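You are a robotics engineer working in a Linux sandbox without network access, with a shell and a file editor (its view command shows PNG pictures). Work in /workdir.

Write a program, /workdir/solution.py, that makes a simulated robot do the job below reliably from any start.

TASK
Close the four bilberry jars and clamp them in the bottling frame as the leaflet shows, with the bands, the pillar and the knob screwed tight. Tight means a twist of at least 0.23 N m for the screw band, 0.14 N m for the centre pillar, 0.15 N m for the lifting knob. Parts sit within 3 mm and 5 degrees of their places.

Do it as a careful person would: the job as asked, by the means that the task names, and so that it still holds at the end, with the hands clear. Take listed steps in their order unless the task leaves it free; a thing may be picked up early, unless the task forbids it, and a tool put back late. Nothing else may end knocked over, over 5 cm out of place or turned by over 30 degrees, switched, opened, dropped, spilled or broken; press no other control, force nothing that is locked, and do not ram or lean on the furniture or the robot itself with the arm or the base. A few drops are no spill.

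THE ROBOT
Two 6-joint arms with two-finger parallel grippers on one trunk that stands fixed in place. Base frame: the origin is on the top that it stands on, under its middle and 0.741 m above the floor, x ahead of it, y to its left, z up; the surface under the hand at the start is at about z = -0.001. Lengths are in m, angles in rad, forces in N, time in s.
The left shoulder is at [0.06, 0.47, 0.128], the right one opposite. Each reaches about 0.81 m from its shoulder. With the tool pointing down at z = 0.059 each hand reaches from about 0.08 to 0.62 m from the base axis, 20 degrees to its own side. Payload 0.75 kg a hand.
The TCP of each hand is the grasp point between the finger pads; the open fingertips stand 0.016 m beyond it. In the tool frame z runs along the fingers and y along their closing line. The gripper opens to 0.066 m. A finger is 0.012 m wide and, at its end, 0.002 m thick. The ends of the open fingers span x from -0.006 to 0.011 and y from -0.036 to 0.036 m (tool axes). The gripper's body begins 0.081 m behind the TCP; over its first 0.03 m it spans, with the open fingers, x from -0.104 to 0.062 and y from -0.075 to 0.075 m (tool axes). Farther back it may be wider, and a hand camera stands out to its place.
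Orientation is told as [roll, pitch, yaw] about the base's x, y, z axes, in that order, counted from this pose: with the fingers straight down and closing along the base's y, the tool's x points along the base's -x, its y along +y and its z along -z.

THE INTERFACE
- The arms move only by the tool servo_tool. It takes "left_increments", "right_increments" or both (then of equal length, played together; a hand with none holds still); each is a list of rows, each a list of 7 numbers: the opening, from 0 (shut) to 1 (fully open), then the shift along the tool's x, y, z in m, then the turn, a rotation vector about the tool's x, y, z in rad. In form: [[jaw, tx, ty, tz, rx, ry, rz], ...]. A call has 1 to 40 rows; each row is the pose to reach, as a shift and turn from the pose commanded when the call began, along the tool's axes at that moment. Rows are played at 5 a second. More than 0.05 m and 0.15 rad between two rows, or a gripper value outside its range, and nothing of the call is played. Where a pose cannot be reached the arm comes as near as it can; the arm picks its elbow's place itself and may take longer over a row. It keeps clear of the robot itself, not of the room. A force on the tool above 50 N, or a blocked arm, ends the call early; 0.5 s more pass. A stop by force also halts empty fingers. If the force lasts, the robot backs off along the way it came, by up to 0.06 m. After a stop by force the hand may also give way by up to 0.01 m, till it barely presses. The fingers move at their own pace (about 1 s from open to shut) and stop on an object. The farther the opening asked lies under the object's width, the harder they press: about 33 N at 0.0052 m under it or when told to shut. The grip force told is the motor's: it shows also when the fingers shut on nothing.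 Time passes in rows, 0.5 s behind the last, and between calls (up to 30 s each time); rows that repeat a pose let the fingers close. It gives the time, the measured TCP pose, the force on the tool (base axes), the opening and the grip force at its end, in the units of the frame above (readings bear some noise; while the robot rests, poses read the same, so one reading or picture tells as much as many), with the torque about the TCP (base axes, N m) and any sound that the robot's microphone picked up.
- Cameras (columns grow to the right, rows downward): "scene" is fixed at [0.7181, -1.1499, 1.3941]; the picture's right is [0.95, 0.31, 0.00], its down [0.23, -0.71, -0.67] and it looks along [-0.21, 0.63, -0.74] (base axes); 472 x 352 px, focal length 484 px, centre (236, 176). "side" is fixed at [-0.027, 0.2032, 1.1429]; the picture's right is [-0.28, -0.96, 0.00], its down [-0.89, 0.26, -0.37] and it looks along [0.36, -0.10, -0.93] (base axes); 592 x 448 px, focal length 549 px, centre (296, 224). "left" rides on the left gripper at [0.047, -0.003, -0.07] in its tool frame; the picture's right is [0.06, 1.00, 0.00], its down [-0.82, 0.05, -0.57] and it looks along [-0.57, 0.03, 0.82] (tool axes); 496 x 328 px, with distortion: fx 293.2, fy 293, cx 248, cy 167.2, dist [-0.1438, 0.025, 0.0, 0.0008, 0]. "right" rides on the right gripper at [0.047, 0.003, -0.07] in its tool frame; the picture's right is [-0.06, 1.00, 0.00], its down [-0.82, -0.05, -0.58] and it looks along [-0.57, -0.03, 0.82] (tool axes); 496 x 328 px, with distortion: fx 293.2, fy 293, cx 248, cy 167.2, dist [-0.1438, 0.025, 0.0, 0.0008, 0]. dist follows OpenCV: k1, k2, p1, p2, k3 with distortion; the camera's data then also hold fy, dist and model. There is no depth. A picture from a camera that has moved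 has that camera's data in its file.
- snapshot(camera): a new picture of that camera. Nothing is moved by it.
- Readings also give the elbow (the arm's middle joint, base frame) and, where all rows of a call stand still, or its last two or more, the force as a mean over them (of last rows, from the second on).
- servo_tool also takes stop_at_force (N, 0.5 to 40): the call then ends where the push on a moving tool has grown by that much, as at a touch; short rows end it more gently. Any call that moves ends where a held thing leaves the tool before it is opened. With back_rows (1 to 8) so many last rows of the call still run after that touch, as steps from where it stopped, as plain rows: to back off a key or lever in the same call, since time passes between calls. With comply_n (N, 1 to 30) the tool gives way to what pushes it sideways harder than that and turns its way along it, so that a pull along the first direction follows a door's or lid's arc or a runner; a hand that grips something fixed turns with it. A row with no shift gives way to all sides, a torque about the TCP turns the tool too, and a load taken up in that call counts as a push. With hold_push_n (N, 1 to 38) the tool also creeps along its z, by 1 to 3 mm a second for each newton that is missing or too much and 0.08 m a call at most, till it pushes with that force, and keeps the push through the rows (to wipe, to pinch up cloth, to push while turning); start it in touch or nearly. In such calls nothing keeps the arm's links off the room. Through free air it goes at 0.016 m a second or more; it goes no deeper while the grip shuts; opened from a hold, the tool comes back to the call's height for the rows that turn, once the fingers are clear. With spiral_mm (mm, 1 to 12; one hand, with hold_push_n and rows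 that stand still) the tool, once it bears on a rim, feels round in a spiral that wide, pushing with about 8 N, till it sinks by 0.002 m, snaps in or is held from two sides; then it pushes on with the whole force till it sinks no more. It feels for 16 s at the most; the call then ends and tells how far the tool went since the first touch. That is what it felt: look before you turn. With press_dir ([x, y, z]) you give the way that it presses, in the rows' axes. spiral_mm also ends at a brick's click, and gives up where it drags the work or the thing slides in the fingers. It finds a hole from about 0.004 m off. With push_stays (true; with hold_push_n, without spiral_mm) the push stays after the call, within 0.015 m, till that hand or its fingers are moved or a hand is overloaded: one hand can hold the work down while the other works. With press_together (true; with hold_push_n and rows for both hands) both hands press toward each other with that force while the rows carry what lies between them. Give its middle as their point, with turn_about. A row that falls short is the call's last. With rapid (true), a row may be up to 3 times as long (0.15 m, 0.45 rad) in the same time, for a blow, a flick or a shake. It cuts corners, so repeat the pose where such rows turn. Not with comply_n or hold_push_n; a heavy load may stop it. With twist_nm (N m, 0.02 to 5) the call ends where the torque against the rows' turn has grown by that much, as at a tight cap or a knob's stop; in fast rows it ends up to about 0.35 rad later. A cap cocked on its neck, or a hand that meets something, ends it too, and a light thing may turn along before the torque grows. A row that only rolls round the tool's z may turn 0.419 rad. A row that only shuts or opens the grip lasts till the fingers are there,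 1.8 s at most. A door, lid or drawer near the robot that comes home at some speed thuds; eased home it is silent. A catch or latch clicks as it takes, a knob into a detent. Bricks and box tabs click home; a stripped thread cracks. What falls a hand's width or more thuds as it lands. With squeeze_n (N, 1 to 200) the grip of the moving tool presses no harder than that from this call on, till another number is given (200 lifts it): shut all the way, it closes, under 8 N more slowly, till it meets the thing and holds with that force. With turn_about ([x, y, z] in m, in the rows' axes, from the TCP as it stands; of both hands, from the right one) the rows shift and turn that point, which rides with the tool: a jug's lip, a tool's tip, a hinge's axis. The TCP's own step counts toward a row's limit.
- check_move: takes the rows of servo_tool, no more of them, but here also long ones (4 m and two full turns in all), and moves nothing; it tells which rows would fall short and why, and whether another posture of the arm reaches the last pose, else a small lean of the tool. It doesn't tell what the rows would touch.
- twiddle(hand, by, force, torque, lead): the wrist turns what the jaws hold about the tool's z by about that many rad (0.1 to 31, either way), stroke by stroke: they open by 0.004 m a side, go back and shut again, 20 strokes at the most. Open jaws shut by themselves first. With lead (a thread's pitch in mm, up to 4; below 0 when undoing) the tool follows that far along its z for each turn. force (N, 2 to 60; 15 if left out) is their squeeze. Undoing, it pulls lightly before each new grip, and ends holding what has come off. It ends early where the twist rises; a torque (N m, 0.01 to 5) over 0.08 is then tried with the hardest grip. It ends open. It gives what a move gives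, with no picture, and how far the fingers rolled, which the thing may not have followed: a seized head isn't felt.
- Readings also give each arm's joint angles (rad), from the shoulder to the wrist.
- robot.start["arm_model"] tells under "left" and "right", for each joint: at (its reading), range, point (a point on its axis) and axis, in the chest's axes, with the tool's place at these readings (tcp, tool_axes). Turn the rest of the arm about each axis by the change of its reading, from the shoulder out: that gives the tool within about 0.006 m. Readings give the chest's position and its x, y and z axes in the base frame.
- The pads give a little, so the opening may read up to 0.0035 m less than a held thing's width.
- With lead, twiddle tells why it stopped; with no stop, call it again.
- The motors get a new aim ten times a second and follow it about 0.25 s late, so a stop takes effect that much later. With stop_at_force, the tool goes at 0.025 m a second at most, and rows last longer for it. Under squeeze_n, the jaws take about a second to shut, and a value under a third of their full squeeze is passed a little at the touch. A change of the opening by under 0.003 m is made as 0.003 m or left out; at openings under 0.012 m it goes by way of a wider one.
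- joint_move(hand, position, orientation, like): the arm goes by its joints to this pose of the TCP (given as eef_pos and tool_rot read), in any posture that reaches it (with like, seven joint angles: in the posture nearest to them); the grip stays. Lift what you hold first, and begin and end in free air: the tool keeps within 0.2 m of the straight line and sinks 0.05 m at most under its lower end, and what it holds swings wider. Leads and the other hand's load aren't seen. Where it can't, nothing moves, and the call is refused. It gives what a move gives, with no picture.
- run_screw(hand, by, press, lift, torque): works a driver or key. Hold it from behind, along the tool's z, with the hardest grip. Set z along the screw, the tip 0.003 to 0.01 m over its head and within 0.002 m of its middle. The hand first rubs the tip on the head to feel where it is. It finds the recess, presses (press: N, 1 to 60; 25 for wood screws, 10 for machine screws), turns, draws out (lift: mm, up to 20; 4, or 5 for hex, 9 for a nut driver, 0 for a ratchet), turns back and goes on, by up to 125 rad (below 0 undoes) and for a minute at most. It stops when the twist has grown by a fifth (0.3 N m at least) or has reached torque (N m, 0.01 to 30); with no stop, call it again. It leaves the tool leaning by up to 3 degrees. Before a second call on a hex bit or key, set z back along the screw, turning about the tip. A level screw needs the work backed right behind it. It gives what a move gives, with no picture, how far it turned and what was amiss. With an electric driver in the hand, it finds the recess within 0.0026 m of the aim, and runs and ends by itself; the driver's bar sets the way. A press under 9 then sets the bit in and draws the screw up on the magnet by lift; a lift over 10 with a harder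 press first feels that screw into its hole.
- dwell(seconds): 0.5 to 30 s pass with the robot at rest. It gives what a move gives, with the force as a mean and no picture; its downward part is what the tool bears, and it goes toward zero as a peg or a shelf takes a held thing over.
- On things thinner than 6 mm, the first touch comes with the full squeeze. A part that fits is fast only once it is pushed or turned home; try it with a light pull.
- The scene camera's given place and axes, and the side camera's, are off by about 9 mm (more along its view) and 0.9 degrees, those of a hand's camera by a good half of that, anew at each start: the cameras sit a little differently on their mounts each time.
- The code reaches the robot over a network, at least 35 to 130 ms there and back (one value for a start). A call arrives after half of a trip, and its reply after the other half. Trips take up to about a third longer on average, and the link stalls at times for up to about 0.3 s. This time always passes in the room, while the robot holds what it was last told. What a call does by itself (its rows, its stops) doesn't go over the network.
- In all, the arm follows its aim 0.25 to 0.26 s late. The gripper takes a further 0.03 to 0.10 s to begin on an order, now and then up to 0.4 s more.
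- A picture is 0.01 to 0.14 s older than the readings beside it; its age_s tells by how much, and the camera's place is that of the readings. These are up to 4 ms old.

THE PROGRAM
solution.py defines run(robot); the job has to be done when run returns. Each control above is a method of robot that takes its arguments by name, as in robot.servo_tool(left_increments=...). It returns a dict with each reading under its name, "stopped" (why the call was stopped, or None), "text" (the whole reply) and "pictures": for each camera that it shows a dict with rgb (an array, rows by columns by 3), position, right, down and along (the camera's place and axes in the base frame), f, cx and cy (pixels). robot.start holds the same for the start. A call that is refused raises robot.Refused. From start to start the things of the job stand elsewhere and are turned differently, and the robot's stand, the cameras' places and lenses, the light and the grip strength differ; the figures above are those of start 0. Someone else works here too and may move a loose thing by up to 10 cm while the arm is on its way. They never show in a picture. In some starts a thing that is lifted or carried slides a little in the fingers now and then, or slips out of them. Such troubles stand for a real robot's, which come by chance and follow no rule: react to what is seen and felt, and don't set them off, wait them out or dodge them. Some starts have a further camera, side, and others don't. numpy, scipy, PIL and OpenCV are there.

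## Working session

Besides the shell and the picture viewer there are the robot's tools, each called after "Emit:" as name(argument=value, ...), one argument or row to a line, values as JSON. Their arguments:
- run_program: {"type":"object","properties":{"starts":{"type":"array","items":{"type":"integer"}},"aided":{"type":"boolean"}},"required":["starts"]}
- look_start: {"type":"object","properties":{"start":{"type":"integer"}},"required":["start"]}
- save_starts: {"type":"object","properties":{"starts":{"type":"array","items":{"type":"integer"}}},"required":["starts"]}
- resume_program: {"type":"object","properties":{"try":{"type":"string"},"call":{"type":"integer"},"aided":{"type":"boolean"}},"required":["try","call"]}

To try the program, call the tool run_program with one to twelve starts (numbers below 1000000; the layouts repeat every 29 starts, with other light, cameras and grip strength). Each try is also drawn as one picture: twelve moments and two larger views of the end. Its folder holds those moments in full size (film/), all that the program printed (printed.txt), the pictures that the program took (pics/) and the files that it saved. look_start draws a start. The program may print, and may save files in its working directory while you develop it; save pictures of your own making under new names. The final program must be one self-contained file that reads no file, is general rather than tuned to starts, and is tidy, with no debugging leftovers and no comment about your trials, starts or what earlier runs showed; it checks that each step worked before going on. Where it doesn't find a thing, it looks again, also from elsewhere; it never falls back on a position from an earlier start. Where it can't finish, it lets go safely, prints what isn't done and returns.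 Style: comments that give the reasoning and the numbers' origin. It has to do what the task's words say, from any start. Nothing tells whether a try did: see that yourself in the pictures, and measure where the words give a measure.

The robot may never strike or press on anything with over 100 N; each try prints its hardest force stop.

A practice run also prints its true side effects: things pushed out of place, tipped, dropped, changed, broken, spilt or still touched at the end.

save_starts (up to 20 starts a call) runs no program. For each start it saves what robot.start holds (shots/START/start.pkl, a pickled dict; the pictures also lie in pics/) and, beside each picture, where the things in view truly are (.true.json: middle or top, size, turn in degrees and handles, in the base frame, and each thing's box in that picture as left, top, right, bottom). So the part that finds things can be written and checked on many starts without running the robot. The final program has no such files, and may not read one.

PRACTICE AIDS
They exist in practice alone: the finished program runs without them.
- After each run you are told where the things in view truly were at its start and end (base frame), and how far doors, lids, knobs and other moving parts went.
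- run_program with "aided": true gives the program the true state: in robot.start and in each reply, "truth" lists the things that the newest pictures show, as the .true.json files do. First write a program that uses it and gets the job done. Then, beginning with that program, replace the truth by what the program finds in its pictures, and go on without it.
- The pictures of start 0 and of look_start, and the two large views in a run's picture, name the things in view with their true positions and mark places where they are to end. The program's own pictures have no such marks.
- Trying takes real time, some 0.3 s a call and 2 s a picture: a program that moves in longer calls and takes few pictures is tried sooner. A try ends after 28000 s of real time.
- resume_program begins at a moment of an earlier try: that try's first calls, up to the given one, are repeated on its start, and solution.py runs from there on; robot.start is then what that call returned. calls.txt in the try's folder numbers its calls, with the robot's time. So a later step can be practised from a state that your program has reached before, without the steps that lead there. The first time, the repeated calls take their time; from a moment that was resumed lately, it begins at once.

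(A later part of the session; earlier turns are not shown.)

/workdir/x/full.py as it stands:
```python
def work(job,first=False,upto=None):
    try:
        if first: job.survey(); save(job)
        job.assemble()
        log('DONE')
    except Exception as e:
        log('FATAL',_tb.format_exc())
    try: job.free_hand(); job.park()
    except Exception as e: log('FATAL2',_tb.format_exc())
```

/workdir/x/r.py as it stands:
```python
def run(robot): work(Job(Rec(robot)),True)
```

```bash
cd /workdir && cat src/f_find.py src/g_scene.py
```

```text
# ----------------------------------------------------------------------------------------
# Finding things on the table
# ----------------------------------------------------------------------------------------

CELL = 0.004
# Maps of the table cover what the two arms can reach.
GRID = np.stack(np.meshgrid(np.arange(-0.25, 0.85, CELL), np.arange(-0.85, 0.95, CELL), [0.0], indexing="ij"), -1)[:, :, 0]


def ramp(value, low, high):
    return np.clip((value - low) / (high - low), 0, 1)


def mean_within(values, inner, outer):
    """The mean of a map over a ring round each cell."""
    span = np.arange(-int(outer / CELL) - 1, int(outer / CELL) + 2) * CELL
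    radius = np.hypot(span, span[:, None])
    kernel = ramp(radius, outer + CELL / 2, outer - CELL / 2) * ramp(radius, inner - CELL, inner)
    return cv2.filter2D(values, -1, kernel / kernel.sum())


def tints(image):
    """Red and blue against green, as logarithms, which shade and exposure hardly change."""
    levels = np.log(image + 8)
    return levels[..., 0] - levels[..., 1], levels[..., 2] - levels[..., 1]


class Colours:
    """How much each pixel of a view looks like the table or like each kind of part, 0 to 1.

    The table is the one large surface that lacks red. The limits for the parts lie between
    their own tints (red, blue): berries (0.3, 0.25), rubber (0.5, -0.2) to (0.8, -1.2), brass
    (0.25, -0.8), and those of the things beside them: wood (0.17, -0.17), steel and paper (0.05, 0).
    """

    def __init__(self, view, table_tint):
        red, blue = tints(view.image)
        table_red, table_blue = table_tint
        self.table = ramp(red, 0.25 * table_red, 0.6 * table_red) * ramp(abs(blue - table_blue), 0.25, 0.15)
        # Pale and dark things stand out best in red, against the table's own level near by.
        level = np.log(view.image[..., 0] + 8)
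        ground = cv2.blur(level * self.table, (91, 91)) / (cv2.blur(self.table, (91, 91)) + 1e-6)
        grey = ramp(red, 0.3, 0.2) * ramp(blue, -0.35, -0.2)
        steel = ramp(level - ground, 0.1, 0.35) * grey * (1 - self.table)
        self.like = {
            FRAME: steel, PLATE: steel, PILLAR: steel,
            JAR: ramp(np.minimum(red, blue + 0.05), 0.08, 0.22),
            RING: ramp(red, 0.22, 0.4) * ramp(blue, 0.1, 0) * ramp(red + 0.4 * blue, 0.1, 0.2),
            DISC: ramp(level - ground, 0.08, 0.3) * ramp(red, 0.06, -0.04) * grey,
            BAND: ramp(blue, -0.2, -0.4) * ramp(red + 0.4 * blue, 0.22, 0.12),
            KNOB: ramp(level - red - ground + table_red, -0.15, -0.45) * grey * (1 - self.table) * ramp(blue, 0.35, 0.2),
        }


# The radii (mm) between which a part's top shows its colour, and how deep under the top.
FACES = {FRAME: (0, 100, 0), JAR: (0, 14, 6), RING: (19, 24, 0), DISC: (0, 21, 0), BAND: (17, 26, 3),
         PILLAR: (0, 9, 0), PLATE: (0, 85, 19), KNOB: (0, 17, 3)}


def table_tint(views):
    """The table's tint in one camera: the middle one among all pixels that lack red."""
    red, blue = tints(np.array([view.image[::8, ::8] for view in views]))
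    lacking = red < 0.6 * np.percentile(red, 5)
    return np.median(red[lacking]), np.median(blue[lacking])


def bare_table(height, views):
    """The cells that some view shows as bare table."""
    points = GRID + height * UP
    return np.any([view.shows(points) & (sample(cv2.erode(view.colours.table, np.ones((3, 3))), view.project(points)) > 0.5)
                   for view in views], 0)


def table_top(bare):
    """The cells that lie 2 cm or more inside the table's edge, which is convex."""
    patches = ndimage.label(ndimage.binary_opening(bare, iterations=3))[0]
    cells = np.argwhere(patches == np.bincount(patches[patches > 0]).argmax())[:, ::-1].astype(np.int32)
    return ndimage.binary_erosion(cv2.fillConvexPoly(np.zeros(bare.shape, np.uint8), cv2.convexHull(cells), 1), iterations=5)


def pillar_edges(view, tops):
    """How clearly the upright edges of a pillar's shank and stud show, were its top at these points."""
    grooves, aside = cv2.GaussianBlur(view.grooves, (0, 0), 1.2), unit(np.cross(tops - view.eye, UP))
    edges = (view.normals(tops + (side * radius * aside + rise * UP) * MM, UP)
             for radius, rise in ((12, -40), (12, -22), (12, -6), (3.7, 12), (3.7, 24)) for side in (1, -1))
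    return np.mean([agreement(sample(grooves, pixels), normals) for pixels, normals in edges], 0)


def candidates(shape, height, views, count, where=True, by_table=True):
    """The places where, over all views, a part's colour shows on its face and not round it."""
    inner, outer, depth = np.array(FACES[shape]) * MM
    points = GRID + (height - depth) * UP
    weights = np.array([view.shows(points) / (1 + (norm(points - view.eye) / 0.5) ** 4) for view in views])

    def mean(maps, doubt):
        return sum(weight * values for weight, values in zip(weights, maps)) / (weights.sum(0) + doubt)

    colour = mean((sample(view.colours.like[shape], view.project(points)) for view in views), 0.05)
    score = mean_within(colour, inner, outer)
    if shape is PILLAR:  # its flanks mirror the table and the leaflet may lie behind its top, so edges decide
        score = (score + 0.5) * mean((pillar_edges(view, points) for view in views), 0.3)
        score *= mean_within(bare_table(height - shape.height, views).astype(float), 0.015, 0.03) > 0.5
    else:
        score -= mean_within(colour, 1.2 * outer + 0.008, 1.5 * outer + 0.012)
    if by_table and shape is not PILLAR:
        table = mean((sample(view.colours.table, view.project(points)) for view in views), 0.05)
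        score *= ramp(mean_within(table, outer, outer + 0.06), 0.03, 0.15)
    peaks = (score == ndimage.maximum_filter(score, int(2 * outer / CELL) + 1)) & (score > 0.08) & where
    order = np.argsort(-score[peaks])[:count]
    return [(Thing(shape, place + height * UP), value) for place, value in zip(GRID[peaks][order], score[peaks][order])]


PARTS = {JAR: 4, RING: 4, DISC: 4, BAND: 4, PILLAR: 1, PLATE: 1, KNOB: 1}  # in the leaflet's order
# How a part sits: its top over the frame's top; how far above home it meets its mate, and the
# fingertips meet a ledge; its thread's length and pitch (all felt with the hand); the task's torque.
Fit = namedtuple("Fit", "top entry ledge thread pitch torque", defaults=[0] * 6)
FITS = {JAR: Fit(0.056, 0.025), RING: Fit(0.057, 0.003, 0.003), DISC: Fit(0.062, 0.007, 0.0075),
        BAND: Fit(0.064, 0.018, 0, 0.006, 0.003, 0.23), PILLAR: Fit(0.0635, 0.0125, 0, 0.0037, 0.00125, 0.14),
        PLATE: Fit(0.087, 0.032), KNOB: Fit(0.112, 0.011, 0, 0.0075, 0.00125, 0.15)}
PEG_TOP = 0.0275  # of a ring on its peg, over the table


def standing(shift, turn=0.0, rise=MM):
    """The spread of a guess for a thing that stands upright."""
    return np.array([shift, shift, rise, 0, 0, turn])


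def sight_loose(view, guess, shift, turn, others):
    """Fits a loose part. A ring may also lie askew, on the edge of its peg or of the rack;
    seen nearly edge on, though, any reddish line would pass for it."""
    seen = Sighting(view, guess, standing(shift, turn * bool(guess.shape.sides)), others)
    if guess.shape is RING and seen.support < 0.8:
        askew = Sighting(view, guess, [shift, shift, 0.004, 0.2, 0.2, 0], others)
        facing = askew.thing.axes[:, 2] @ unit(view.eye - askew.thing.top)
        if askew.support > seen.support + 0.15 and facing > 0.4 and tilt_of(askew.thing.axes) < 0.7:
            return askew
    return seen


def sight_seated(view, seat, others):
    """Fits a part on its seat: level, unless a steep lean matches clearly more of its edges."""
    level = Sighting(view, seat, [0.0015, 0.0015, 0.002, 0.04, 0.04, 0.02], others)
    if seat.shape not in (RING, DISC):
        return level
    leaning = Sighting(view, Thing(seat.shape, seat.top + 0.002 * UP), [0.002, 0.002, 0.002, 0.15, 0.15, 0], others)
    return leaning if leaning.support > level.support + 0.1 else level


def coloured_share(seen, kind=None, below=0):
    """How much of a part's face shows its colour; or of another kind's, were one `below` it (mm)."""
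    kind = kind or seen.thing.shape
    inner, outer, depth = FACES[kind]
    outline = circle((inner + outer) / 2)[0]
    points = seen.thing.at(np.column_stack([outline, np.full(len(outline), -depth - below)]) * MM)
    shown = seen.view.shows(points, seen.others)
    return sample(seen.view.colours.like[kind], seen.view.project(points)[None])[0] @ shown / max(shown.sum(), 1)


def is_there(seen, enough=0.55):
    """Whether a sighting shows its part: by most of its edges, or by some and its colour."""
    # A jar's mouth, a ring and a disc have much the same outline, but the glass veils rubber and berries.
    if seen.thing.shape is RING and coloured_share(seen) < 0.3:
        return seen.support > 0.8  # glare may bleach it
    if seen.thing.shape is DISC and max(coloured_share(seen, RING, 4), coloured_share(seen, JAR, 4)) > 0.7:
        return False
    return seen.support >= enough or (seen.support > 0.3 and coloured_share(seen) > 0.4)


class Scene:
    """What is known of the table: the frame, the parts and the room that is free."""

    def __init__(self, arms):
        self.calibration = Calibration(arms)
        self.frame, self.loose, self.rack = None, [], []
        self.robot_parts = [Thing(shape, [*arm.links.shoulder[:2], shape.height]) for arm in arms for shape in ARM_BASE]
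        self.robot_parts.append(Thing(TRUNK_FOOT, TRUNK_FOOT.height * UP))
        self.stacks = [[] for _ in range(5)]  # what stands in each pocket and on the frame's middle, from below
        self.hints = {shape: [] for shape in PARTS}  # places that are worth a closer look
        self.doubted = []  # parts on the stacks that have to be looked at before more goes on them
        self.top = self.room = None  # maps: the table's top, and the distance to what else stands on it

    @property
    def table(self):
        return self.calibration.table

    def things(self, but=()):
        groups = [[self.frame], self.loose, self.rack, self.robot_parts, *self.stacks]
        return [thing for group in groups for thing in group if thing not in but]

    def lying(self, shape):
        return [thing for thing in self.loose if thing.shape is shape]

    def waiting(self, shape):
        """The stacks that still lack a part of this kind."""
        stacks = self.stacks[:4] if PARTS[shape] == 4 else self.stacks[4:]
        return [stack for stack in stacks if all(thing.shape is not shape for thing in stack)]

    def missing(self, shape):
        return len(self.waiting(shape)) - len(self.lying(shape))

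    def seat(self, stack, shape):
        return Thing(shape, [*stack[-1].top[:2], stack[0].top[2] + FITS[shape].top], about_z(yaw_of(stack[-1].axes)))

    def lose(self, part, how):
        """Forgets a part but for the place to begin looking, and makes the Trouble to raise."""
        self.loose = [thing for thing in self.loose if thing is not part]
        self.hints[part.shape].insert(0, part.top)
        return Trouble(f"the {part.shape.name} {how}")

    def tall(self, but=()):
        return [thing for thing in self.things(but) if thing.shape in (JAR, PILLAR)]

    def calibrate(self, views):
        """Calibrates one arm on its fingers and on the frame. Tells whether that was found."""
        calibration = self.calibration
        for view in views[1::4]:
            calibration.add_fingers(view)
        self.adjust(views)
        # An uncalibrated camera is up to 6 degrees off, and so some 4 cm at the frame.
        spread = [0.012, 0.012, 0.015, 0.035, 0.035, 0.5]
        for guess, _ in candidates(FRAME, self.table + FRAME.height, views, 3):
            deck = guess.at(FRAME.edges(UP)[0])
            for view in sorted(views, key=lambda view: -view.shows(deck).mean())[:4]:
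                first = Sighting(view, guess, spread)
                if first.support > 0.7 and first.seen > 0.5:
                    self.take_frame(first.thing, views)
                    return True
        return False

    def take_frame(self, seen, views):
        if not self.frame:
            self.frame = Thing(FRAME, [*seen.top[:2], self.table + FRAME.height], about_z(yaw_of(seen.axes)))
        # Both arms have to call the same side of the square its front.
        turn = yaw_of(self.frame.axes) - yaw_of(seen.axes)
        guess = Thing(FRAME, seen.top, about_z(turn - wrap(turn, np.pi / 2) + yaw_of(seen.axes)))
        left = list(views)
        for spread in ([0.015] * 3 + [0.035] * 3, [0.004] * 3 + [0.01] * 3):
            for sighting in [Sighting(view, guess, spread) for view in left]:
                if sighting.support > 0.7 and sighting.seen > 0.3:
                    self.calibration.evidence.append((sighting, self.frame))
                    left.remove(sighting.view)
            self.adjust(views)
            guess = self.frame

    def follow_frame(self, view, others=(), shift=0.002):
        """Takes the frame, and all on it, to be where this view shows it.
        Tells whether it was found; None if too little of its place is in sight to tell."""
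        level = Thing(FRAME, [*self.frame.top[:2], self.table + FRAME.height], about_z(yaw_of(self.frame.axes)))
        if shift > 0.002:
            level = Sighting(view, level, standing(shift, 8 * shift), others).thing
        load = [level.outside(self.frame.inside(thing)) for stack in self.stacks for thing in stack[1:]]
        sighting = Sighting(view, level, [0.002, 0.002, 0.001, 0.003, 0.003, 0.01], [*load, *self.loose, *others])
        show('frame', sighting)
        if sighting.seen < 0.1:
            return None
        if sighting.support < 0.6:
            return False
        for thing in sum(self.stacks, []):
            thing.become(sighting.thing.outside(self.frame.inside(thing)))
        self.frame.become(sighting.thing)
        return True

    def adjust(self, views):
        self.calibration.solve()
        for view in views:
            view.update()

    def confirm(self, guess, views):
        """Fits a guess in the nearest views. Returns its merit, the thing and the good sightings."""
        others, turns = self.tall(), bool(guess.shape.sides)
        near = sorted((view for view in views if view.shows(guess.top, others)),
                      key=lambda view: norm(view.eye - guess.top))[:5]
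        rough = [sight_loose(view, guess, 0.004, 0.5, others) for view in near[:3]]
        best = max(rough, key=lambda sighting: sighting.support * min(sighting.seen, 0.8), default=None)
        if not best or best.support < 0.55:
            return 0.0, guess, []
        thing = best.thing
        if not thing.askew:
            thing = Thing(guess.shape, [*thing.top[:2], guess.top[2]], about_z(yaw_of(thing.axes)))
        sightings = [Sighting(view, thing, standing(0.002, 0.06 * turns), others) for view in near]
        # A drawing or a lid at another height shows at another place in each view.
        merits = [s.support * ramp(norm(s.thing.top - thing.top) / norm(s.view.eye - thing.top), 0.025, 0.012)
                  for s in sightings]
        seen = np.array([s.seen for s in sightings])
        return merits @ seen / (seen.sum() + 0.15), thing, [s for s, m in zip(sightings, merits) if m * s.seen > 0.45]

    def find(self, shape, views):
        """Adds the likeliest of the parts of a kind that are missing; returns their sightings."""
        lost = self.hints[shape] if self.stacks[0] else []
        guesses = [(seat, 0.2) for seat in [self.seat(stack, shape) for stack in self.waiting(shape) if stack]
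                   if any(seat.gap(place) < 0.03 for place in lost)]
        grounds = [(shape.height, self.top)] + [(PEG_TOP, self.top)] * (shape is RING)
        if lost and shape in (RING, DISC, BAND, KNOB):
            grounds += [(FRAME.height + shape.height, self.frame.gap(GRID) < 0)]
        for height, where in grounds:
            guesses += candidates(shape, self.table + height, views, 12, where, where is self.top)
        found = [(*self.confirm(guess, views), colour) for guess, colour in guesses if colour > 0.15 and self.vacant(guess)]
        evidence = []
        for merit, thing, sightings, colour in sorted(found, key=lambda entry: -entry[0] - 0.3 * entry[3]):
            if self.missing(shape) and self.vacant(thing):
                if merit > 0.3: log('  found', shape.name, merit, colour, thing.top * 1e3)
                if merit > 0.55 and any(coloured_share(seen) > 0.3 and is_there(seen, 0) for seen in sightings):
                    self.enter(thing)
                    evidence += [(sighting, thing) for sighting in sightings]
                elif merit or self.frame.gap(thing.top) > 0:
                    self.hints[shape].append(thing.top)
        return evidence

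    def enter(self, part):
        """Notes a part that was found. One without a thread may have fallen right into its place."""
        for stack in filter(None, self.waiting(part.shape)):
            if norm(part.top - self.seat(stack, part.shape).top) < 0.004 and not (part.askew or FITS[part.shape].thread):
                stack.append(part)
                self.doubted.append(part)
                return
        self.loose.append(part)

    def take_stock(self, views):
        """Finds all parts, which refines the calibration once more, and maps the room."""
        self.top = table_top(bare_table(self.table, views))
        for shape in PARTS:
            self.calibration.evidence += self.find(shape, views)
            self.adjust(views)
        self.calibration.evidence = []
        for stack, (x, y) in zip(self.stacks, POCKETS + [(0, 0)]):
            stack.append(Thing(SPOT, self.frame.at([x * MM, y * MM, 0]), self.frame.axes))
        self.rack = [Thing(RACK, [*ring.top[:2], self.table + RACK.height]) for ring in self.lying(RING)]
        self.map_room(views)

    def vacant(self, guess):
        """Whether a part could be there: beside or on top of all known things."""
        return all(thing.gap(guess.top) > 0.005 or (thing not in self.loose and thing.top[2] < guess.top[2] - 0.0005)
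                   for thing in self.things(but=self.rack))

    def map_room(self, views):
        """Maps the distance to whatever else stands there: all that is neither table nor a part."""
        table, other = bare_table(self.table, views), np.zeros(GRID.shape[:2], bool)
        points = GRID + self.table * UP
        for view in views:
            strange = view.shows(points) & ~table
            strange[strange] = ~np.any([thing.hides(points[strange], view.eye, 0.01) for thing in self.things()], 0)
            other |= strange
        for thing in self.things():
            table |= thing.gap(points) < 0
        other = ndimage.binary_opening(other & ~table, iterations=2)
        # What no view shows goes with whichever of the two lies nearer.
        taken = ndimage.distance_transform_edt(~other) < ndimage.distance_transform_edt(~table)
        self.room = (ndimage.distance_transform_edt(~taken) - ndimage.distance_transform_edt(taken)) * CELL
```

```bash
cd /workdir && cat src/h_plan.py src/j_run.py x/dev.py x/full.py x/r.py lr ed.py lab.py
```

```text
# ----------------------------------------------------------------------------------------
# Planning grips and ways
# ----------------------------------------------------------------------------------------

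# How deep under a part's top the pads touch it, how far the fingertips reach beyond that, its
# width there, the squeeze, where its axis lies in the tool's x and y, how wide the fingers gape.
Grip = namedtuple("Grip", "touch beyond width squeeze x y gape", defaults=(0.0, 0.0, OPEN))
GRIPS = {JAR: Grip(0.044, 0, 0.052, 30, 0.002), RING: Grip(0.002, 0.002, 0.004, 15, 0.003, -0.0213, 0.016),
         DISC: Grip(0.0025, 0.003, 0.045, 15, 0.003), BAND: Grip(0.008, 0.005, 0.052, 20),
         PILLAR: Grip(0.008, 0.008, 0.022, 30), PLATE: Grip(0.008, 0.007, 0.0295, 33, 0.002),
         KNOB: Grip(0.007, 0.005, 0.038, 20)}
# A ring on its peg can only be taken across. A squeeze would fold it, so it is cradled: with the
# fingertips on the rack's board it lies just above the pads, which stand out by a millimetre.
CRADLE = Grip(0.002, 0.013, 0.0448, 200, 0.003, 0, 0.053)
PADS = np.array([0.003, 0, TIP])  # midway between the fingertips, in the tool frame
# Points on the open hand: the fingers' tips, middles and roots, the camera, and the underside of
# the body, which is a cross of the fingers' rail and a long block.
HAND = np.array([(x, side * y, z) for side in (1, -1) for xs, y, z in
                 [((-6, 11), 36, 16), ((-14, 15), 49, -15), ((-22, 22), 62, -48), ((47, 60), 20, -68),
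                  ((-30, 0, 30), 75, -81), ((-35, 35), 50, -81), (range(-118, 63, 30), 24, -81)] for x in xs]) * MM
CRUISE = 0.21  # the TCP's height on long ways: a carried jar then clears the others by 4 cm
YAWS = np.arange(24) * np.pi / 12
LEANS = np.array([-0.4, -0.3, -0.2, -0.1, 0, 0.05, 0.1, 0.2, 0.3, 0.4, 0.5, 0.6, 0.7, 0.8])
DETOUR = 8  # what a second grip is reckoned to cost, where a lean of 0.3 rad costs 1

Leg = namedtuple("Leg", "cost arm grip take put target")  # take and put are the tool's axes


def grip_place(part, grip, axes):
    """The TCP's place for gripping a part with these tool axes."""
    normal = part.axes[:, 2]
    across = unit(axes[..., 1] - np.multiply.outer(axes[..., 1] @ normal / normal[2], UP))
    return part.top - grip.touch * normal - grip.y * across - axes @ [grip.x, 0, TIP - grip.beyond]


def first_look(scene, part, grip, axes):
    """Where the TCP halts before a loose part: above the jars, and back along the camera's line
    of sight to the fingertips, which lies 0.47 rad off the tool's axis."""
    tcp = grip_place(part, grip._replace(y=0), axes)
    rise = np.maximum(scene.table + 0.135 - tcp[..., 2:], 0.05)
    return tcp + rise * UP - np.minimum(rise * np.tan(0.47 + lean_of(axes))[..., None], 0.08) * ahead_of(axes)


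def cruising(scene, arm, tcp, axes):
    """The place over a pose from which a long way starts, with the elbow well bent."""
    return arm.within_reach(tcp + np.maximum(scene.table + CRUISE - tcp[..., 2:], 0) * UP, axes, 0.55)


def tucked(arm, tcp, radius):
    """The place drawn in to a radius from the shoulder."""
    offset = (tcp - arm.links.shoulder) * [1, 1, 0]
    return tcp - unit(offset) * np.maximum(norm(offset) - radius, 0)[..., None]


def lookout(scene, seat, grip, axes):
    """Where the TCP halts before a seat: the camera sees past the held part, which clears the jars."""
    back = {JAR: 0.07, RING: 0.005, DISC: 0.07, PLATE: 0.03}.get(seat.shape, 0.1) + 0.06 * lean_of(axes)
    rise = max(scene.table + 0.12 - seat.foot[2], FITS[seat.shape].entry + 0.025)
    beside = grip._replace(y=-grip.y / 2)
    return grip_place(seat, beside, axes) + rise * UP - ahead_of(axes) * back[..., None]


def crowding(scene, tcp, axes, but=(), hand=HAND):
    """A cost for each pose that grows as the hand comes nearer than 25 mm to anything."""
    points = tcp[..., None, :] + hand @ np.swapaxes(axes, -1, -2)
    cells = np.moveaxis((points - GRID[0, 0])[..., :2] / CELL, -1, 0)
    # The leaflet's stand, the one tall thing near the work, leans back by a quarter.
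    gaps = [ndimage.map_coordinates(scene.room, cells, order=1, mode="nearest") + 0.25 * points[..., 2],
            gap_to_trunk(points) - 0.012]
    gaps += [np.maximum(thing.gap(points), points[..., 2] - thing.top[2] - thing.shape.above)
             for thing in scene.things(but) if thing.gap(tcp).min() < 0.15]
    return ((np.clip(0.025 - np.min(gaps, -1), 0, 0.04) / 0.012) ** 4).sum(0)


def grip_costs(scene, arm, part, grip, axes):
    """How awkward it is to hold a part at its place with each of these axes, and to lift it."""
    tcp, seated = grip_place(part, grip, axes), scene.frame.gap(part.top) < 0
    raised = tcp + (0.01 + seated * FITS[part.shape].entry) * UP
    lifted = raised + 0.04 * UP
    halt = arm.within_reach((lookout if seated else first_look)(scene, part, grip, axes), axes)
    places = np.array([tcp, halt, cruising(scene, arm, tcp, axes), cruising(scene, arm, halt, axes)])
    possible = arm.reaches(places, axes).all(0) & (norm(arm.within_reach(raised, axes) - raised) < 1e-6)
    if part.top[0] < 0.06:  # from behind the post, the only way out is toward the shoulder
        places = np.array([*places, *(tucked(arm, places[2], radius) for radius in (0.58, 0.52, 0.46, 0.4))])
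    angles = arm.angles_for(tcp, axes)
    but = [thing for thing in scene.things() if thing.gap(part.top) < 0]
    # A nearly straight elbow makes the height unsteady, by up to 3 mm.
    cost = (crowding(scene, places, axes, but).max(0) + norm(arm.within_reach(lifted, axes, 0.5) - lifted) / 0.01
            + (lean_of(axes) / (0.07 if grip is CRADLE else 0.3)) ** 2 + (lean_of(axes) < -0.01)
            + (angles[..., 3] / 0.4) ** 2 + (angles[..., 5] / 2.2) ** 2 + (0.7 / np.maximum(angles[..., 2], 0.1)) ** 4)
    if part.askew:  # a wall is taken where it is highest, anything else where it is level
        cost += ((axes[..., :2, 1] @ unit(part.axes[:2, 2]) - np.sign(grip.y)) / 0.2) ** 2
    if seated and FITS[part.shape].thread:  # the wrist's roll does the screwing, so its axis should stand plumb
        cost += (tilt_of(axes) / 0.02) ** 2
    return np.where(possible, cost, np.inf)


def grip_axes(part, by_flats=True):
    """The tool axes to choose from, by lean and yaw. What has flat sides is taken by two of them."""
    sides = part.shape.sides if by_flats else 0
    yaws = yaw_of(part.axes) + np.pi / 2 + np.arange(sides) * 2 * np.pi / sides if sides else YAWS
    return tool_axes(yaws, LEANS[:, None])


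def best_legs(scene, arms, parts, grip, targets):
    """The easiest way to carry each part to each target. It stays level, so the tool keeps its lean."""
    def options(things, by_flats):
        choices = [grip_axes(thing, by_flats) for thing in things]
        return [(thing, axes, np.array([grip_costs(scene, arm, thing, grip, axes) for arm in arms]))
                for thing, axes in zip(things, choices)]

    legs = []
    for (_, takes, take_costs), (target, puts, put_costs) in itertools.product(
            options(parts, True), options(targets, parts[0].shape is JAR)):
        costs = take_costs[..., :, None] + put_costs[..., None, :]
        arm, lean, take, put = np.unravel_index(costs.argmin(), costs.shape)
        legs.append(Leg(costs.min(), arms[arm], grip, takes[lean, take], puts[lean, put], target))
    return legs


def best_leg(scene, arms, part, grip, target):
    return best_legs(scene, arms, [part], grip, [target])[0]


def free_spots(scene, part):
    """Places on the bare table, between a part and the frame, where it could be laid down."""
    points = GRID[::6, ::6] + (scene.table + part.shape.height) * UP
    gaps = np.min([scene.room[::6, ::6]] + [thing.gap(points) for thing in scene.things([part])], 0)
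    points = points[gaps > min(part.shape.width / 2 + 0.022, gaps.max() - MM)]
    nearest = np.argsort(norm((points - (2 * scene.frame.top + part.top) / 3) * [0.6, 1, 0]))[:50]
    return [Thing(part.shape, point) for point in points[nearest]]


def next_pair(scene, arms, shape):
    """Which part goes to which stack next, so that all of its kind go most easily.

    The hardest jar goes first, while the frame is still open; of the others the easiest does.
    What lies loose on the frame is in the way, and so goes before all.
    """
    parts, stacks = scene.lying(shape), scene.waiting(shape)
    parts = [part for part in parts if scene.frame.gap(part.top) < 0] or parts
    legs = best_legs(scene, arms, parts, GRIPS[shape], [scene.seat(stack, shape) for stack in stacks])
    costs = np.minimum([leg.cost for leg in legs], 100).reshape(len(parts), -1)
    pairs = sorted(zip(*linear_sum_assignment(costs)), key=lambda pair: costs[pair], reverse=shape is JAR)
    return parts[pairs[0][0]], stacks[pairs[0][1]]


def detour(scene, arms, part, seat):
    """A leg to a handier place on the table, for a part that lies badly; or None.

    A ring goes on its jar only by its wall and from the bare table, for that grip is exact.
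    """
    grip = GRIPS[part.shape]
    grips, direct = [grip], np.inf
    if part.askew:
        grips = [grip, grip._replace(y=-grip.y)]
    elif part.shape is RING and abs(part.top[2] - scene.table - PEG_TOP) < 0.006:
        grips = [CRADLE]
    else:
        direct = best_leg(scene, arms, part, grip, seat).cost
    if direct < DETOUR:
        return None
    spots = free_spots(scene, part)
    legs = [leg for first in dict.fromkeys(grips) for leg in best_legs(scene, arms, [part], first, spots)]
    # If no place is handy, one nearer to the seat will do for now.
    costs = [0.5 * leg.cost + min(onward.cost, 60 + 100 * norm(leg.target.top - seat.top))
             for leg, onward in zip(legs, itertools.cycle(best_legs(scene, arms, spots, grip, [seat])))]
    return legs[np.argmin(costs)] if min(costs) + DETOUR < direct else None


def way_to_table(scene, arm):
    """A leg that rids a hand of the part that it holds."""
    puts, legs = tool_axes(YAWS, lean_of(arm.held.axes.T)), []
    for spot in free_spots(scene, arm.tool.outside(arm.held)):
        costs = grip_costs(scene, arm, spot, arm.grip, puts)
        spot.axes = about_z(YAWS[costs.argmin()])
        legs.append(Leg(costs.min(), arm, arm.grip, None, puts[costs.argmin()], spot))
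    return min(legs, key=lambda leg: leg.cost)


def stroke_range(scene, arm, stack, lean):
    """The wrist's rolls, round the present one, through which the hand can turn without a touch."""
    # A leaning hand cants the part by the lean times the angle turned; 0.03 rad is harmless.
    steps = np.arange(0, max(0.03 / max(lean, 0.005), 0.6), 0.05)
    hand, ends = HAND.copy(), []
    hand[HAND[:, 2] > -0.05, 1] -= np.sign(HAND[HAND[:, 2] > -0.05, 1]) * max(OPEN - arm.width - 0.012, 0) / 2
    for turns in (-steps, steps):
        rolls, axes = arm.angles[5] + turns, arm.axes @ about_z(turns)
        crowded = crowding(scene, arm.tcp, axes, stack, hand)
        free = (crowded < crowded[0] + 2) & (rolls > arm.links.low[5] + 0.1) & (rolls < arm.links.high[5] - 0.45)
        ends.append(rolls[max(np.cumprod(free).sum() - 1, 0)])
    return min(ends[0], ends[1] - 1.1), ends[1]


def route(scene, arm, tcp, axes):
    """Up, round the shoulder and down. Where something is in the way, the hand keeps nearer to
    the shoulder, or does its turning on the spot: first, last, or in the open."""
    def cost(way):
        places, tools = (np.array(column) for column in zip(*way))
        return crowding(scene, places, tools, hand=hand).max() + 100 * (~arm.reaches(places, tools)).any()

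    tcp, hand, ways = arm.within_reach(tcp, axes), HAND, []
    if arm.held and arm.held.shape is PLATE:
        hand = np.vstack([HAND, arm.held.at(PLATE.edges(UP)[0][::4])])
    first, last = (cruising(scene, arm, arm.tcp, arm.axes), arm.axes), (cruising(scene, arm, tcp, axes), axes)
    in_the_open = arm.polar_pose(1.0, 0.3, scene.table + CRUISE)[0]
    for radius, turning in itertools.product((1, 0.42, 0.32, 0.22), range(4)):
        leave, arrive = ((tucked(arm, place, radius), tool) for place, tool in (first, last))
        spots = [[], [leave[0]], [arrive[0]], [in_the_open]][turning]
        stops = [first, leave, *((spot, pose[1]) for spot in spots for pose in (first, last)), arrive, last]
        way = [(arm.within_reach(*pose, 0.55), pose[1]) for pair in itertools.pairwise(stops) for pose in arm.arc(*pair)]
        ways.append((cost(way), way))
        if ways[-1][0] < cost([first, last]) + 1:
            break
    way = min(ways, key=lambda entry: entry[0] + 0.02 * len(entry[1]))[1]
    return between((arm.tcp, arm.axes), first, 0.025, 1) + way + between(last, (tcp, axes), 0.025, 1)


def run(robot):
    job, failures = Job(robot), (Trouble, Stuck, robot.Refused)
    try:
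        job.survey()
        job.assemble()
    except failures as failure:
        lacking = [f"{len(stacks)} x {shape.name}" for shape in PARTS if (stacks := job.scene.waiting(shape))]
        print(f"Not done, because {failure}. Still to be fitted: {', '.join(lacking)}.")
    try:
        job.free_hand()
        job.park()
    except failures as failure:
        print(f"The hands are not clear, because {failure}.")
# ---- dev logging ----
import pickle as _pk, os as _os, traceback as _tb
np.set_printoptions(precision=2,suppress=True,linewidth=200)
_LOG=open('log.txt','w'); _R=[None]; _N=[0]
def log(*a):
    print('%3d'%(_R[0].n if _R[0] else 0),*['%.4g'%x if isinstance(x,(float,np.floating)) else x for x in a],file=_LOG); _LOG.flush()
def show(txt,s):
    _os.makedirs('seen',exist_ok=True); v=s.view; t=s.thing; _N[0]+=1
    log('SEE',_N[0],txt,t.shape.name,'sup %.2f seen %.2f'%(s.support,s.seen),'d',(t.top-s.guess.top)@v.tool*1e3,rotation_vector(t.axes@s.guess.axes.T)@v.tool*1e3)
    P=v.project(t.at(s.points)); ok=np.ones(len(P),bool)
    if hasattr(s,'planes') and len(s.planes)==len(P): ok=(abs(s.equations(t,1)[0])<.9)&(s.clear>.25)
    im=cv2.resize(np.clip(v.image[...,::-1],0,255).astype('u1'),None,fx=2,fy=2,interpolation=cv2.INTER_CUBIC)
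    for p,o in zip(P,ok): cv2.circle(im,tuple(int(x) for x in np.round(16*(2*p+.5))),20,(0,255,0) if o else (0,0,255),-1,cv2.LINE_AA,4)
    cv2.imwrite('seen/%03d.jpg'%_N[0],im[::-1,::-1])
    with open('seen/all.pkl','ab') as f: _pk.dump(dict(i=_N[0],call=_R[0].n,txt=txt,arm=v.arm.name,errors=v.arm.errors,angles=v.angles,read_pose=v.read_pose,width=v.width,shape=t.shape.name,top=t.top,axes=t.axes,gtop=s.guess.top,gaxes=s.guess.axes,support=s.support,seen=s.seen,others=[(o.shape.name,o.top,o.axes) for o in s.others]),f)
def truth(txt='',near=None,r=.03):
    for t in _R[0].last.get('truth') or []:
        if near is None or norm(np.array(t['centre'][:2])-near[:2])<r: log('   TRUE',txt,t['name'],t['centre'],t['foot_top_z'],'yaw',t['yaw'],'tilt',t['tilt'],t['size'])
class Rec:
    def __init__(s,robot):
        s._r=robot; s.start=robot.start; s.Refused=robot.Refused; s.f=open('calls.pkl','wb'); s.n=0; s.last=robot.start; _pk.dump(('start',{},robot.start),s.f); _R[0]=s
< truncated lines 253-362 >
...:
            for a in arms.values(): a.read(r)
    return list(arms.values()),V
def old_views():
    rb=Fake(pickle.load(open('shots/1/start.pkl','rb'))); arms={n:Arm(rb,n) for n in('left','right')}; V=[]
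    for l in pickle.load(open('runs/004_start1/log.pkl','rb')):
        if l.get('pic') is None: continue
        a=arms[l['n']]; a.angles=a.links.angles(np.insert(l['q'],2,0)); a.read_pose=(np.array(l['p']),np.array(l['R'])); a.width=l['w']
        v=View(a,l['pic']); v.rgb=l['pic']['rgb']; V.append(v)
    return list(arms.values()),V
def draw(s,size=360,thing=None,pad=1.25,txt=''):
    v=s.view; t=thing or s.thing; P=v.project(t.at(s.points)); 
    if len(P)==0: return np.zeros((size,size,3),'u1')
    c=(P.max(0)+P.min(0))/2; h=max((P.max(0)-P.min(0)).max()*pad/2,12); k=size/2/h
    M=np.array([[-k,0,size/2+k*c[0]],[0,-k,size/2+k*c[1]]]); im=cv2.warpAffine(np.ascontiguousarray(v.rgb[...,::-1]),M,(size,size),flags=cv2.INTER_CUBIC)
    ok=np.ones(len(P),bool)
    if hasattr(s,'planes') and len(s.planes)==len(P): ok=(abs(s.equations(t,1)[0])<.9)&(s.clear>.25)
    for p,o in zip(P,ok): cv2.circle(im,tuple(int(x) for x in np.round(16*(M@np.r_[p,1]))),16,(0,255,0) if o else (0,0,255),-1,cv2.LINE_AA,4)
    cv2.putText(im,'%s %.2f %.2f'%(txt,s.support,s.seen),(2,12),0,.45,(0,255,255),1); return im
def truth_of(st):
    T={}
    for f in glob.glob(f'shots/{st}/pics/*.true.json'):
        d=json.load(open(f)); d=d if isinstance(d,list) else d.get('things',d)
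        for t in d: T[(t['name'],tuple(t['centre']))]=t
    return list(T.values())
SH={'bottling frame':FRAME,'bilberry jar':JAR,'sealing ring':RING,'glass disc':DISC,'screw band':BAND,'keeper plate':PLATE}
def true_things(st,table):
    return [Thing(SH[t['name']],[*t['centre'][:2],table+(0.028 if t['name']=='sealing ring' else SH[t['name']].height)],about_z(np.radians(t['yaw']))) for t in truth_of(st)]
def calib_truth(st,av=None):
    arms,V=av or views_of(RUNS[st]); C=Calibration(arms)
    for a in arms:
        for v in [v for v in V if v.arm is a][1:8:3]: C.add_fingers(v)
    C.solve(); T=true_things(st,0.0); fr=[t for t in T if t.shape is FRAME][0]; done=set()
    for sp in ([.015,.015,.015,.03,.03,.04],[.004]*3+[.01]*3):
        for v in V:
            v.update()
            if v in done: continue
            s=Sighting(v,fr,sp)
            if s.support>.7 and s.seen>.3: C.evidence.append((s,fr)); done.add(v)
        C.solve()
    for v in V: v.update()
    for t in T:
        if t is not fr: t.top[2]+=C.table
    return arms,V,C,T,fr
def rim_ids(s):
    sh=s.thing.shape; P=s.points/MM; ids=np.zeros(len(P),int); best=np.full(len(P),1e9); up=abs(s.tangents[:,2])>.5
    for i,((o,_),d,h) in enumerate(sh.rims):
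        e=norm(P[:,None,:2]-o).min(1)+abs(P[:,2]+d)+up*100; ids[e<best]=i; best=np.minimum(e,best)
    for i,((o,_),a,b) in enumerate(sh.walls):
        e=norm(P[:,None,:2]-o).min(1)+(~up)*100; ids[e<best]=i+len(sh.rims); best=np.minimum(e,best)
    out=np.where(up[:,None],unit(P*[1,1,0]),np.cross(s.tangents,UP)); return ids,out
def analyse(Cs,base=[1e-6]*6,lens=[1e-6]*3,link=1e-6,wob=None,zs=1e-6,show=True,pat=.7,armsd=None,grip=[1e-6]*6,dh=1e-6,common=[1e-6]*6):
    # one linear step with extra unknowns, shapes shared by all calibrations
    idx={}; sc=[]; st=[]
    def slot(k,s,v=None):
        if k not in idx: idx[k]=np.arange(len(sc),len(sc)+len(s)); sc.extend(s); st.extend(np.zeros(len(s)) if v is None else v)
        return idx[k]
    rows=[]
    for C in Cs:
        for s,t in C.evidence:
            v=s.view; a=v.arm; sl={C:slot(C,[.01],[C.table]),a:slot(a,C.ARM if armsd is None else armsd,a.errors),v:slot(v,C.WOBBLE if wob is None else wob,v.wobble)}
            if t: sl[t]=slot(t,[.05,.05,zs,1e-6,1e-6,.1 if t.shape.sides else 1e-6])
            u,M=C.motions(v,t,sl); m,J,w=s.equations(t or Thing(None,v.tcp,v.tool),1e9); U=[u]; A=[J@M]
            if t:
                U.append(slot((a,'base'),base)); A.append(-J@carried(t.top-a.links.shoulder))
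                el,wr,tc,_,_=a.links.chain(v.angles); U.append(slot((a,'link'),[link]*2)); A.append(-J[:,:3]@unit(np.array([el-a.links.shoulder,wr-el])).T)
                U.append(slot((a,'grip'),grip)); A.append(-J@carried(t.top-v.tcp)@np.kron(np.eye(2),v.tool))
                U.append(slot((C.arms[0],'common'),common)); A.append(-J@carried(t.top))
                U.append(slot((a,'gain'),[dh]*6)); A.append(-J@carried(t.top-v.tcp)@a.links.jacobian(v.angles)*(v.angles-[-a.side,.3,1.3,0,1.6,0]))
                sh=t.shape; n=len(sh.rims)+len(sh.walls); ids,out=rim_ids(s); oh=np.eye(n)[ids]
                U+=[slot((sh,'r'),[1e-6 if sh is FRAME else .001]+[.001]*(n-1)),slot((sh,'depth'),[1e-6]+[.002]*(n-1)),slot((sh,'top'),[1e-6 if sh is BAND else .003])]
                A+=[oh*(J[:,:3]*(out@t.axes.T)).sum(1)[:,None],-oh*J[:,2:3],J[:,2:3]]
                X=(t.at(s.points)-v.eye)@v.axes; X=unit(X); pl=s.planes*293
                U.append(slot((a,'lens'),lens)); A.append(np.c_[(pl[:,:2]*X[:,:2]).sum(1),pl[:,:2]*X[:,2:]])
            rows.append((np.concatenate(U),np.hstack(A),m,w))
    sc=np.array(sc); st=np.array(st); x=np.zeros(len(sc))
    for p in (3,1.5,pat,pat,pat):
        H=np.eye(len(sc)); g=st/sc; g=g.copy(); cost=0
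        for u,A,m,w in rows:
            r=m+A@x[u]; ww=w/(1+(r/p)**2); B=A*sc[u]; H[np.ix_(u,u)]+=(B.T*ww)@B; g[u]+=(B.T*ww)@m; cost+=(w*p*p*np.log1p((r/p)**2)).sum()
        cost+=(((st+x)/sc)**2).sum(); x=-np.linalg.solve(H,g)*sc
    W=np.array([(st+x)[i] for k,i in idx.items() if isinstance(k,View)]); print('cost %.0f  evid %.0f'%(cost,cost+np.linalg.slogdet(H)[1]),'wob',W.std(0)*1e3)
    if show:
        for k,i in idx.items():
            if isinstance(k,tuple) and sc[i].max()>2e-6 and (show>1 or isinstance(k[0],Shape)): print(k[0].name,k[1],x[i]*1e3)
            if isinstance(k,Arm) and show>1: print(k.name,(st+x)[i]*1e3)
    return idx,x
def add_parts(C,V,T,fr,kinds,sps=(.006,.003),far=.5,sup=.7):
    for sp in sps:
        C.evidence=[e for e in C.evidence if e[1] in(None,fr)]
        for t in T:
            if t.shape not in kinds: continue
            for v in V:
                if norm(v.eye-t.top)>far: continue
                s=Sighting(v,t,[sp,sp,.002,0,0,.3*(t.shape is PILLAR)+.02*(t.shape is JAR)],[o for o in T if o is not t and o.shape in(JAR,PILLAR)])
                if s.support>sup and s.seen>.6: C.evidence.append((s,t)); s.rel=(v.axes.T@(s.thing.top-v.eye),v.axes.T@s.thing.axes)
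        C.solve((10,3,1,1,1,1))
        for v in V: v.update()
        for s,t in C.evidence:
            if hasattr(s,'rel'): s.thing=Thing(t.shape,s.view.eye+s.view.axes@s.rel[0],s.view.axes@s.rel[1])
def start1():
    arms,V=old_views(); a2,V2=views_of(RUNS[1])
    for v in V2: v.arm=arms[v.arm.name=='right']
    arms,VV,C,T,fr=calib_truth(1,(arms,V+V2))
    for t in T:
        if t is not fr: t.top[0]-=.007
    T+=[Thing(KNOB,[.5096,.2475,C.table+KNOB.height]),Thing(PILLAR,[.4585,.124,C.table+PILLAR.height])]
    return arms,VV,C,T,fr
def hough(pairs,rs,ds,outline=lambda r:circle(r,48),minang=0):
    # pairs: (view,thing). mean edge agreement for each (depth, radius), near and far halves
    H=np.zeros((2,len(ds),len(rs))); N=H.copy()
    O=np.array([outline(r)[0] for r in rs]); n=outline(1)[1]; tg=np.cross(UP,np.pad(n,[(0,0),(0,1)]))
    P=np.concatenate([np.broadcast_to(O,(len(ds),)+O.shape),np.broadcast_to(-ds[:,None,None,None],(len(ds),)+O.shape[:2]+(1,))],-1).reshape(-1,len(n),3)*MM
    for v,t in pairs:
        e=(v.eye-t.top)@t.axes; W=t.at(P); px,nn=v.normals(W,tg@t.axes.T); ag=agreement(sample(v.grooves,px),nn); ok=v.shows(W); f=(unit(e[:2]-P[...,:2])*n).sum(-1)
        for k,sg in enumerate((1,-1)):
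            m=ok&(f*sg>.1); H[k]+=(ag*m).sum(1).reshape(H.shape[1:]); N[k]+=m.sum(1).reshape(H.shape[1:])
    return H/np.maximum(N,1)
def heat(H,rs,ds,k=8,txt=''):
    im=cv2.applyColorMap(np.clip(H/max(H.max(),.3)*255,0,255).astype('u1'),cv2.COLORMAP_TURBO); sx=k*(rs[1]-rs[0])*2; sy=k*(ds[1]-ds[0]); im=cv2.resize(im,None,fx=sx,fy=sy,interpolation=cv2.INTER_CUBIC)
    pk=(H==ndimage.maximum_filter(H,5))&(H>.55*H.max()); out=sorted([(round(float(H[i,j]),2),float(round(rs[j],2)),float(round(ds[i],2))) for i,j in zip(*np.nonzero(pk))])[::-1][:8]; print(txt,out)
    for j,r in enumerate(rs):
        if abs(r%5)<1e-6: cv2.putText(im,'|%d'%r,(int((j+.5)*sx)-2,10),0,.35,(255,255,255),1)
    for i,d in enumerate(ds):
        if abs(d%10)<1e-6: cv2.putText(im,'-%d'%d,(0,int((i+.5)*sy)+4),0,.35,(255,255,255),1)
    return im
def coloured(arms,V):
    for a in arms:
        tt=table_tint([v for v in V if v.arm is a])
        for v in V:
            if v.arm is a: v.colours=Colours(v,tt)
LOG=[]
def log(*a): LOG.append(a)
def seen_of(run):
    L=load(run); f=open(f'/workdir/runs/{run}/seen/all.pkl','rb'); S=[]
    while True:
        try: S.append(pickle.load(f))
        except EOFError: break
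    rb=Fake(pickle.load(open('/workdir/shots/0/start.pkl','rb'))); off=int(open(f'/workdir/runs/{run}/log.txt').read(4)) if 'arm_model' not in L[0][2] or L[0][2].get('time',0)>0 else 0
    for s in S:
        r=L[s['call']-off][2]; a=Arm(rb,s['arm']); a.errors=s['errors']; a.angles=s['angles']; a.read_pose=s['read_pose']; a.width=s['width']
        s['arm_']=a; s['pic']=r['pictures'][s['arm']]; s['truth']=r.get('truth')
    return S
def view_of(s):
    v=View(s['arm_'],s['pic']); v.rgb=s['pic']['rgb']; return v
def moves(run,ids,name='right'):
    L=load(run); off=int(open(f'/workdir/runs/{run}/log.txt').read(4)) if L[0][2].get('time')!=0 else 0
    a=Arm(Fake(pickle.load(open('/workdir/shots/0/start.pkl','rb'))),name); prev=None
    for i in ids:
        k,kw,r=L[i-off]
        if name+'_eef_pos' not in r: continue
        a.read(r); q=a.links.solve(*a.read_pose); p,R=a.read_pose
        if prev and name+'_increments' in kw:
            row=np.array(kw[name+'_increments'][-1]); c=a.links.solve(prev[1]+prev[2]@row[1:4],prev[2]@rotation(row[4:]))-prev[0]
            print(i,len(kw[name+'_increments']),'cmd',(c*1e3).round(0),'dq',((q-prev[0])*1e3).round(0),'dp',((p-prev[1])@about_z(q[0])*1e3).round(1),'F',(a.force@about_z(q[0])).round(0),a.width)
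        else: print(i,k,q)
        prev=(q,p,R)
def data(run,name):
    L=load(run); off=int(open(f'/workdir/runs/{run}/log.txt').read(4)) if L[0][2].get('time')!=0 else 0
    a=Arm(Fake(pickle.load(open('/workdir/shots/0/start.pkl','rb'))),name); a.read(L[0][2]); cmd=a.read_pose; seg=0; D=[]
    for i,(k,kw,r) in enumerate(L):
        if i==0 or name+'_eef_pos' not in r: continue
        a.read(r); n=0
        if k=='joint_move' and kw['hand']==name: cmd=(np.array(kw['position']),Rotation.from_euler('xyz',kw['orientation']).as_matrix()@DOWN); seg+=1
        elif name+'_increments' in kw:
            n=len(kw[name+'_increments']); row=np.array(kw[name+'_increments'][-1]); cmd=(cmd[0]+cmd[1]@row[1:4],cmd[1]@rotation(row[4:]))
            if r['stopped']: cmd=a.read_pose; seg+=1
        else: continue
        q=a.links.solve(*a.read_pose); el,wr,tcp,R,ax=a.links.chain(q); J=a.links.jacobian(q)
        D.append(dict(i=i+off,n=n,seg=seg,c=a.links.solve(*cmd),tau=(carried(wr-tcp)@J).T@np.r_[a.force,a.moment],lev=a.links.levers(q),q=q,w=a.width))
    return D
def joints(run,name,lo,hi):
    D=[d for d in data(run,name) if lo<=d['i']<=hi]; p=D[0]; print('q',p['q'])
    for d in D[1:]:
        f=lambda v:' '.join('%4.0f'%x for x in v)
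        print(d['i'],'%2d'%d['n'],'dc',f((d['c']-p['c'])*1e3),'| dq',f((d['q']-p['q'])*1e3),'| tau',f(d['tau']*100)); p=d
BYNAME={s.name:s for s in (FRAME,JAR,RING,DISC,BAND,PILLAR,PLATE,KNOB,RACK,SPOT,*ARM_BASE,TRUNK_FOOT)}
def radii(v,t,others=(),sp=None):
    s=Sighting(v,t,sp if sp is not None else [.002,.002,.003,0,0,.02],others)
    if s.support<.6: return None
    ids,out=rim_ids(s); n=len(t.shape.rims)+len(t.shape.walls); ray=s.thing.top-v.eye; t2=Thing(t.shape,v.eye+ray*(t.top-v.eye)[2]/ray[2],s.thing.axes)
    w=s.equations(s.thing,.7)[2]; m,J,_=s.equations(t2,1); A=np.c_[J[:,:2],np.eye(n)[ids]*(J[:,:3]*(out@t2.axes.T)).sum(1)[:,None]]*MM
    x=-np.linalg.solve((A.T*w)@A+np.diag([.01,.01]+[.3]*n),(A.T*w)@m); return np.r_[norm(ray)*1e3,(s.thing.top-t.top)[2]*1e3,x[2:]]
def show(*a): pass
SURVEYS=sorted(set(RUNS.values()))+['037_start13','037_start7']+['040_start%d'%s for s in (4,6,9,10,12,15,16,18,19,21,23)]
def surveyed(run):
    arms,V=views_of(run); V=V[:22] if run>='030' else V; coloured(arms,V); sc=Scene(arms); f=f'/tmp/cal_{run}.pkl'
    if os.path.exists(f): E,W,sc.calibration.table,top,ax=pickle.load(open(f,'rb')); sc.frame=Thing(FRAME,top,ax)
    else:
        for a in arms: assert sc.calibrate([v for v in V if v.arm is a])
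        sc.adjust(V); E=[a.errors for a in arms]; W=[v.wobble for v in V]; pickle.dump((E,W,sc.table,sc.frame.top,sc.frame.axes),open(f,'wb'))
    for a,e in zip(arms,E): a.errors=e
    for v,w in zip(V,W): v.wobble=w; v.update()
    return sc,arms,V
def rows_of(L,i,name):
    a=Arm(Fake(L[0][2]),name); j=i-1
    while name+'_eef_pos' not in L[j][2]: j-=1
    a.read(L[j][2]); p,R=a.read_pose; print('from',p*1e3,a.angles)
    for row in np.array(L[i][1][name+'_increments']): P=(p+R@row[1:4],R@rotation(row[4:])); print('  ',(P[0]*1e3).round(),a.links.solve(*P))
    a.read(L[i][2]); print('to',a.read_pose[0]*1e3,a.angles,L[i][2]['time']-L[j][2]['time'])
def job_of(run,call):
    class U(pickle.Unpickler):
        def persistent_load(s,p): return None if p=='robot' else globals()[p[6:]] if p.startswith('class ') else BYNAME[p]
    return U(open(f'/workdir/runs/{run}/job{call}.pkl','rb')).load()
def stock(run):
    f=f'/tmp/stock_{run}.pkl'
    class P(pickle.Pickler):
        def persistent_id(s,o):
            if isinstance(o,Fake): return 'robot'
            if isinstance(o,Shape): return o.name
            if isinstance(o,type) and globals().get(o.__name__) is o: return 'class '+o.__name__
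    class U(pickle.Unpickler):
        def persistent_load(s,p): return None if p=='robot' else globals()[p[6:]] if p.startswith('class ') else BYNAME[p]
    if not os.path.exists(f):
        st=int(run.split('start')[1])%29; arms,V=views_of(run); V=V[:22] if run>='030' else V; coloured(arms,V); sc=Scene(arms)
        for a in arms: assert sc.calibrate([v for v in V if v.arm is a])
        sc.adjust(V); sc.take_stock(V)
        for t in true_things(st,sc.table):
            if t.shape is not FRAME and sc.missing(t.shape) and min(norm((l.top-t.top)[:2]) for l in sc.loose)>.02: sc.loose.append(t)
        P(open(f,'wb')).dump((sc,arms))
    return U(open(f,'rb')).load()
def sets():
    S=pickle.load(open('/tmp/sets.pkl','rb')); rb=Fake(pickle.load(open('/workdir/shots/0/start.pkl','rb')))
    for s in S:
        a=Arm(rb,s['arm']); a.errors=s['errors']; a.angles=s['angles']; a.read_pose=s['read_pose']; a.width=s['width']; a.table_tint=s['arm_']; s['arm_']=a
        s['oth']=[Thing(BYNAME[n],t,x) for n,t,x in s['others']]; s['guess']=Thing(BYNAME[s['shape']],s['gtop'],s['gaxes'])
    return S
```

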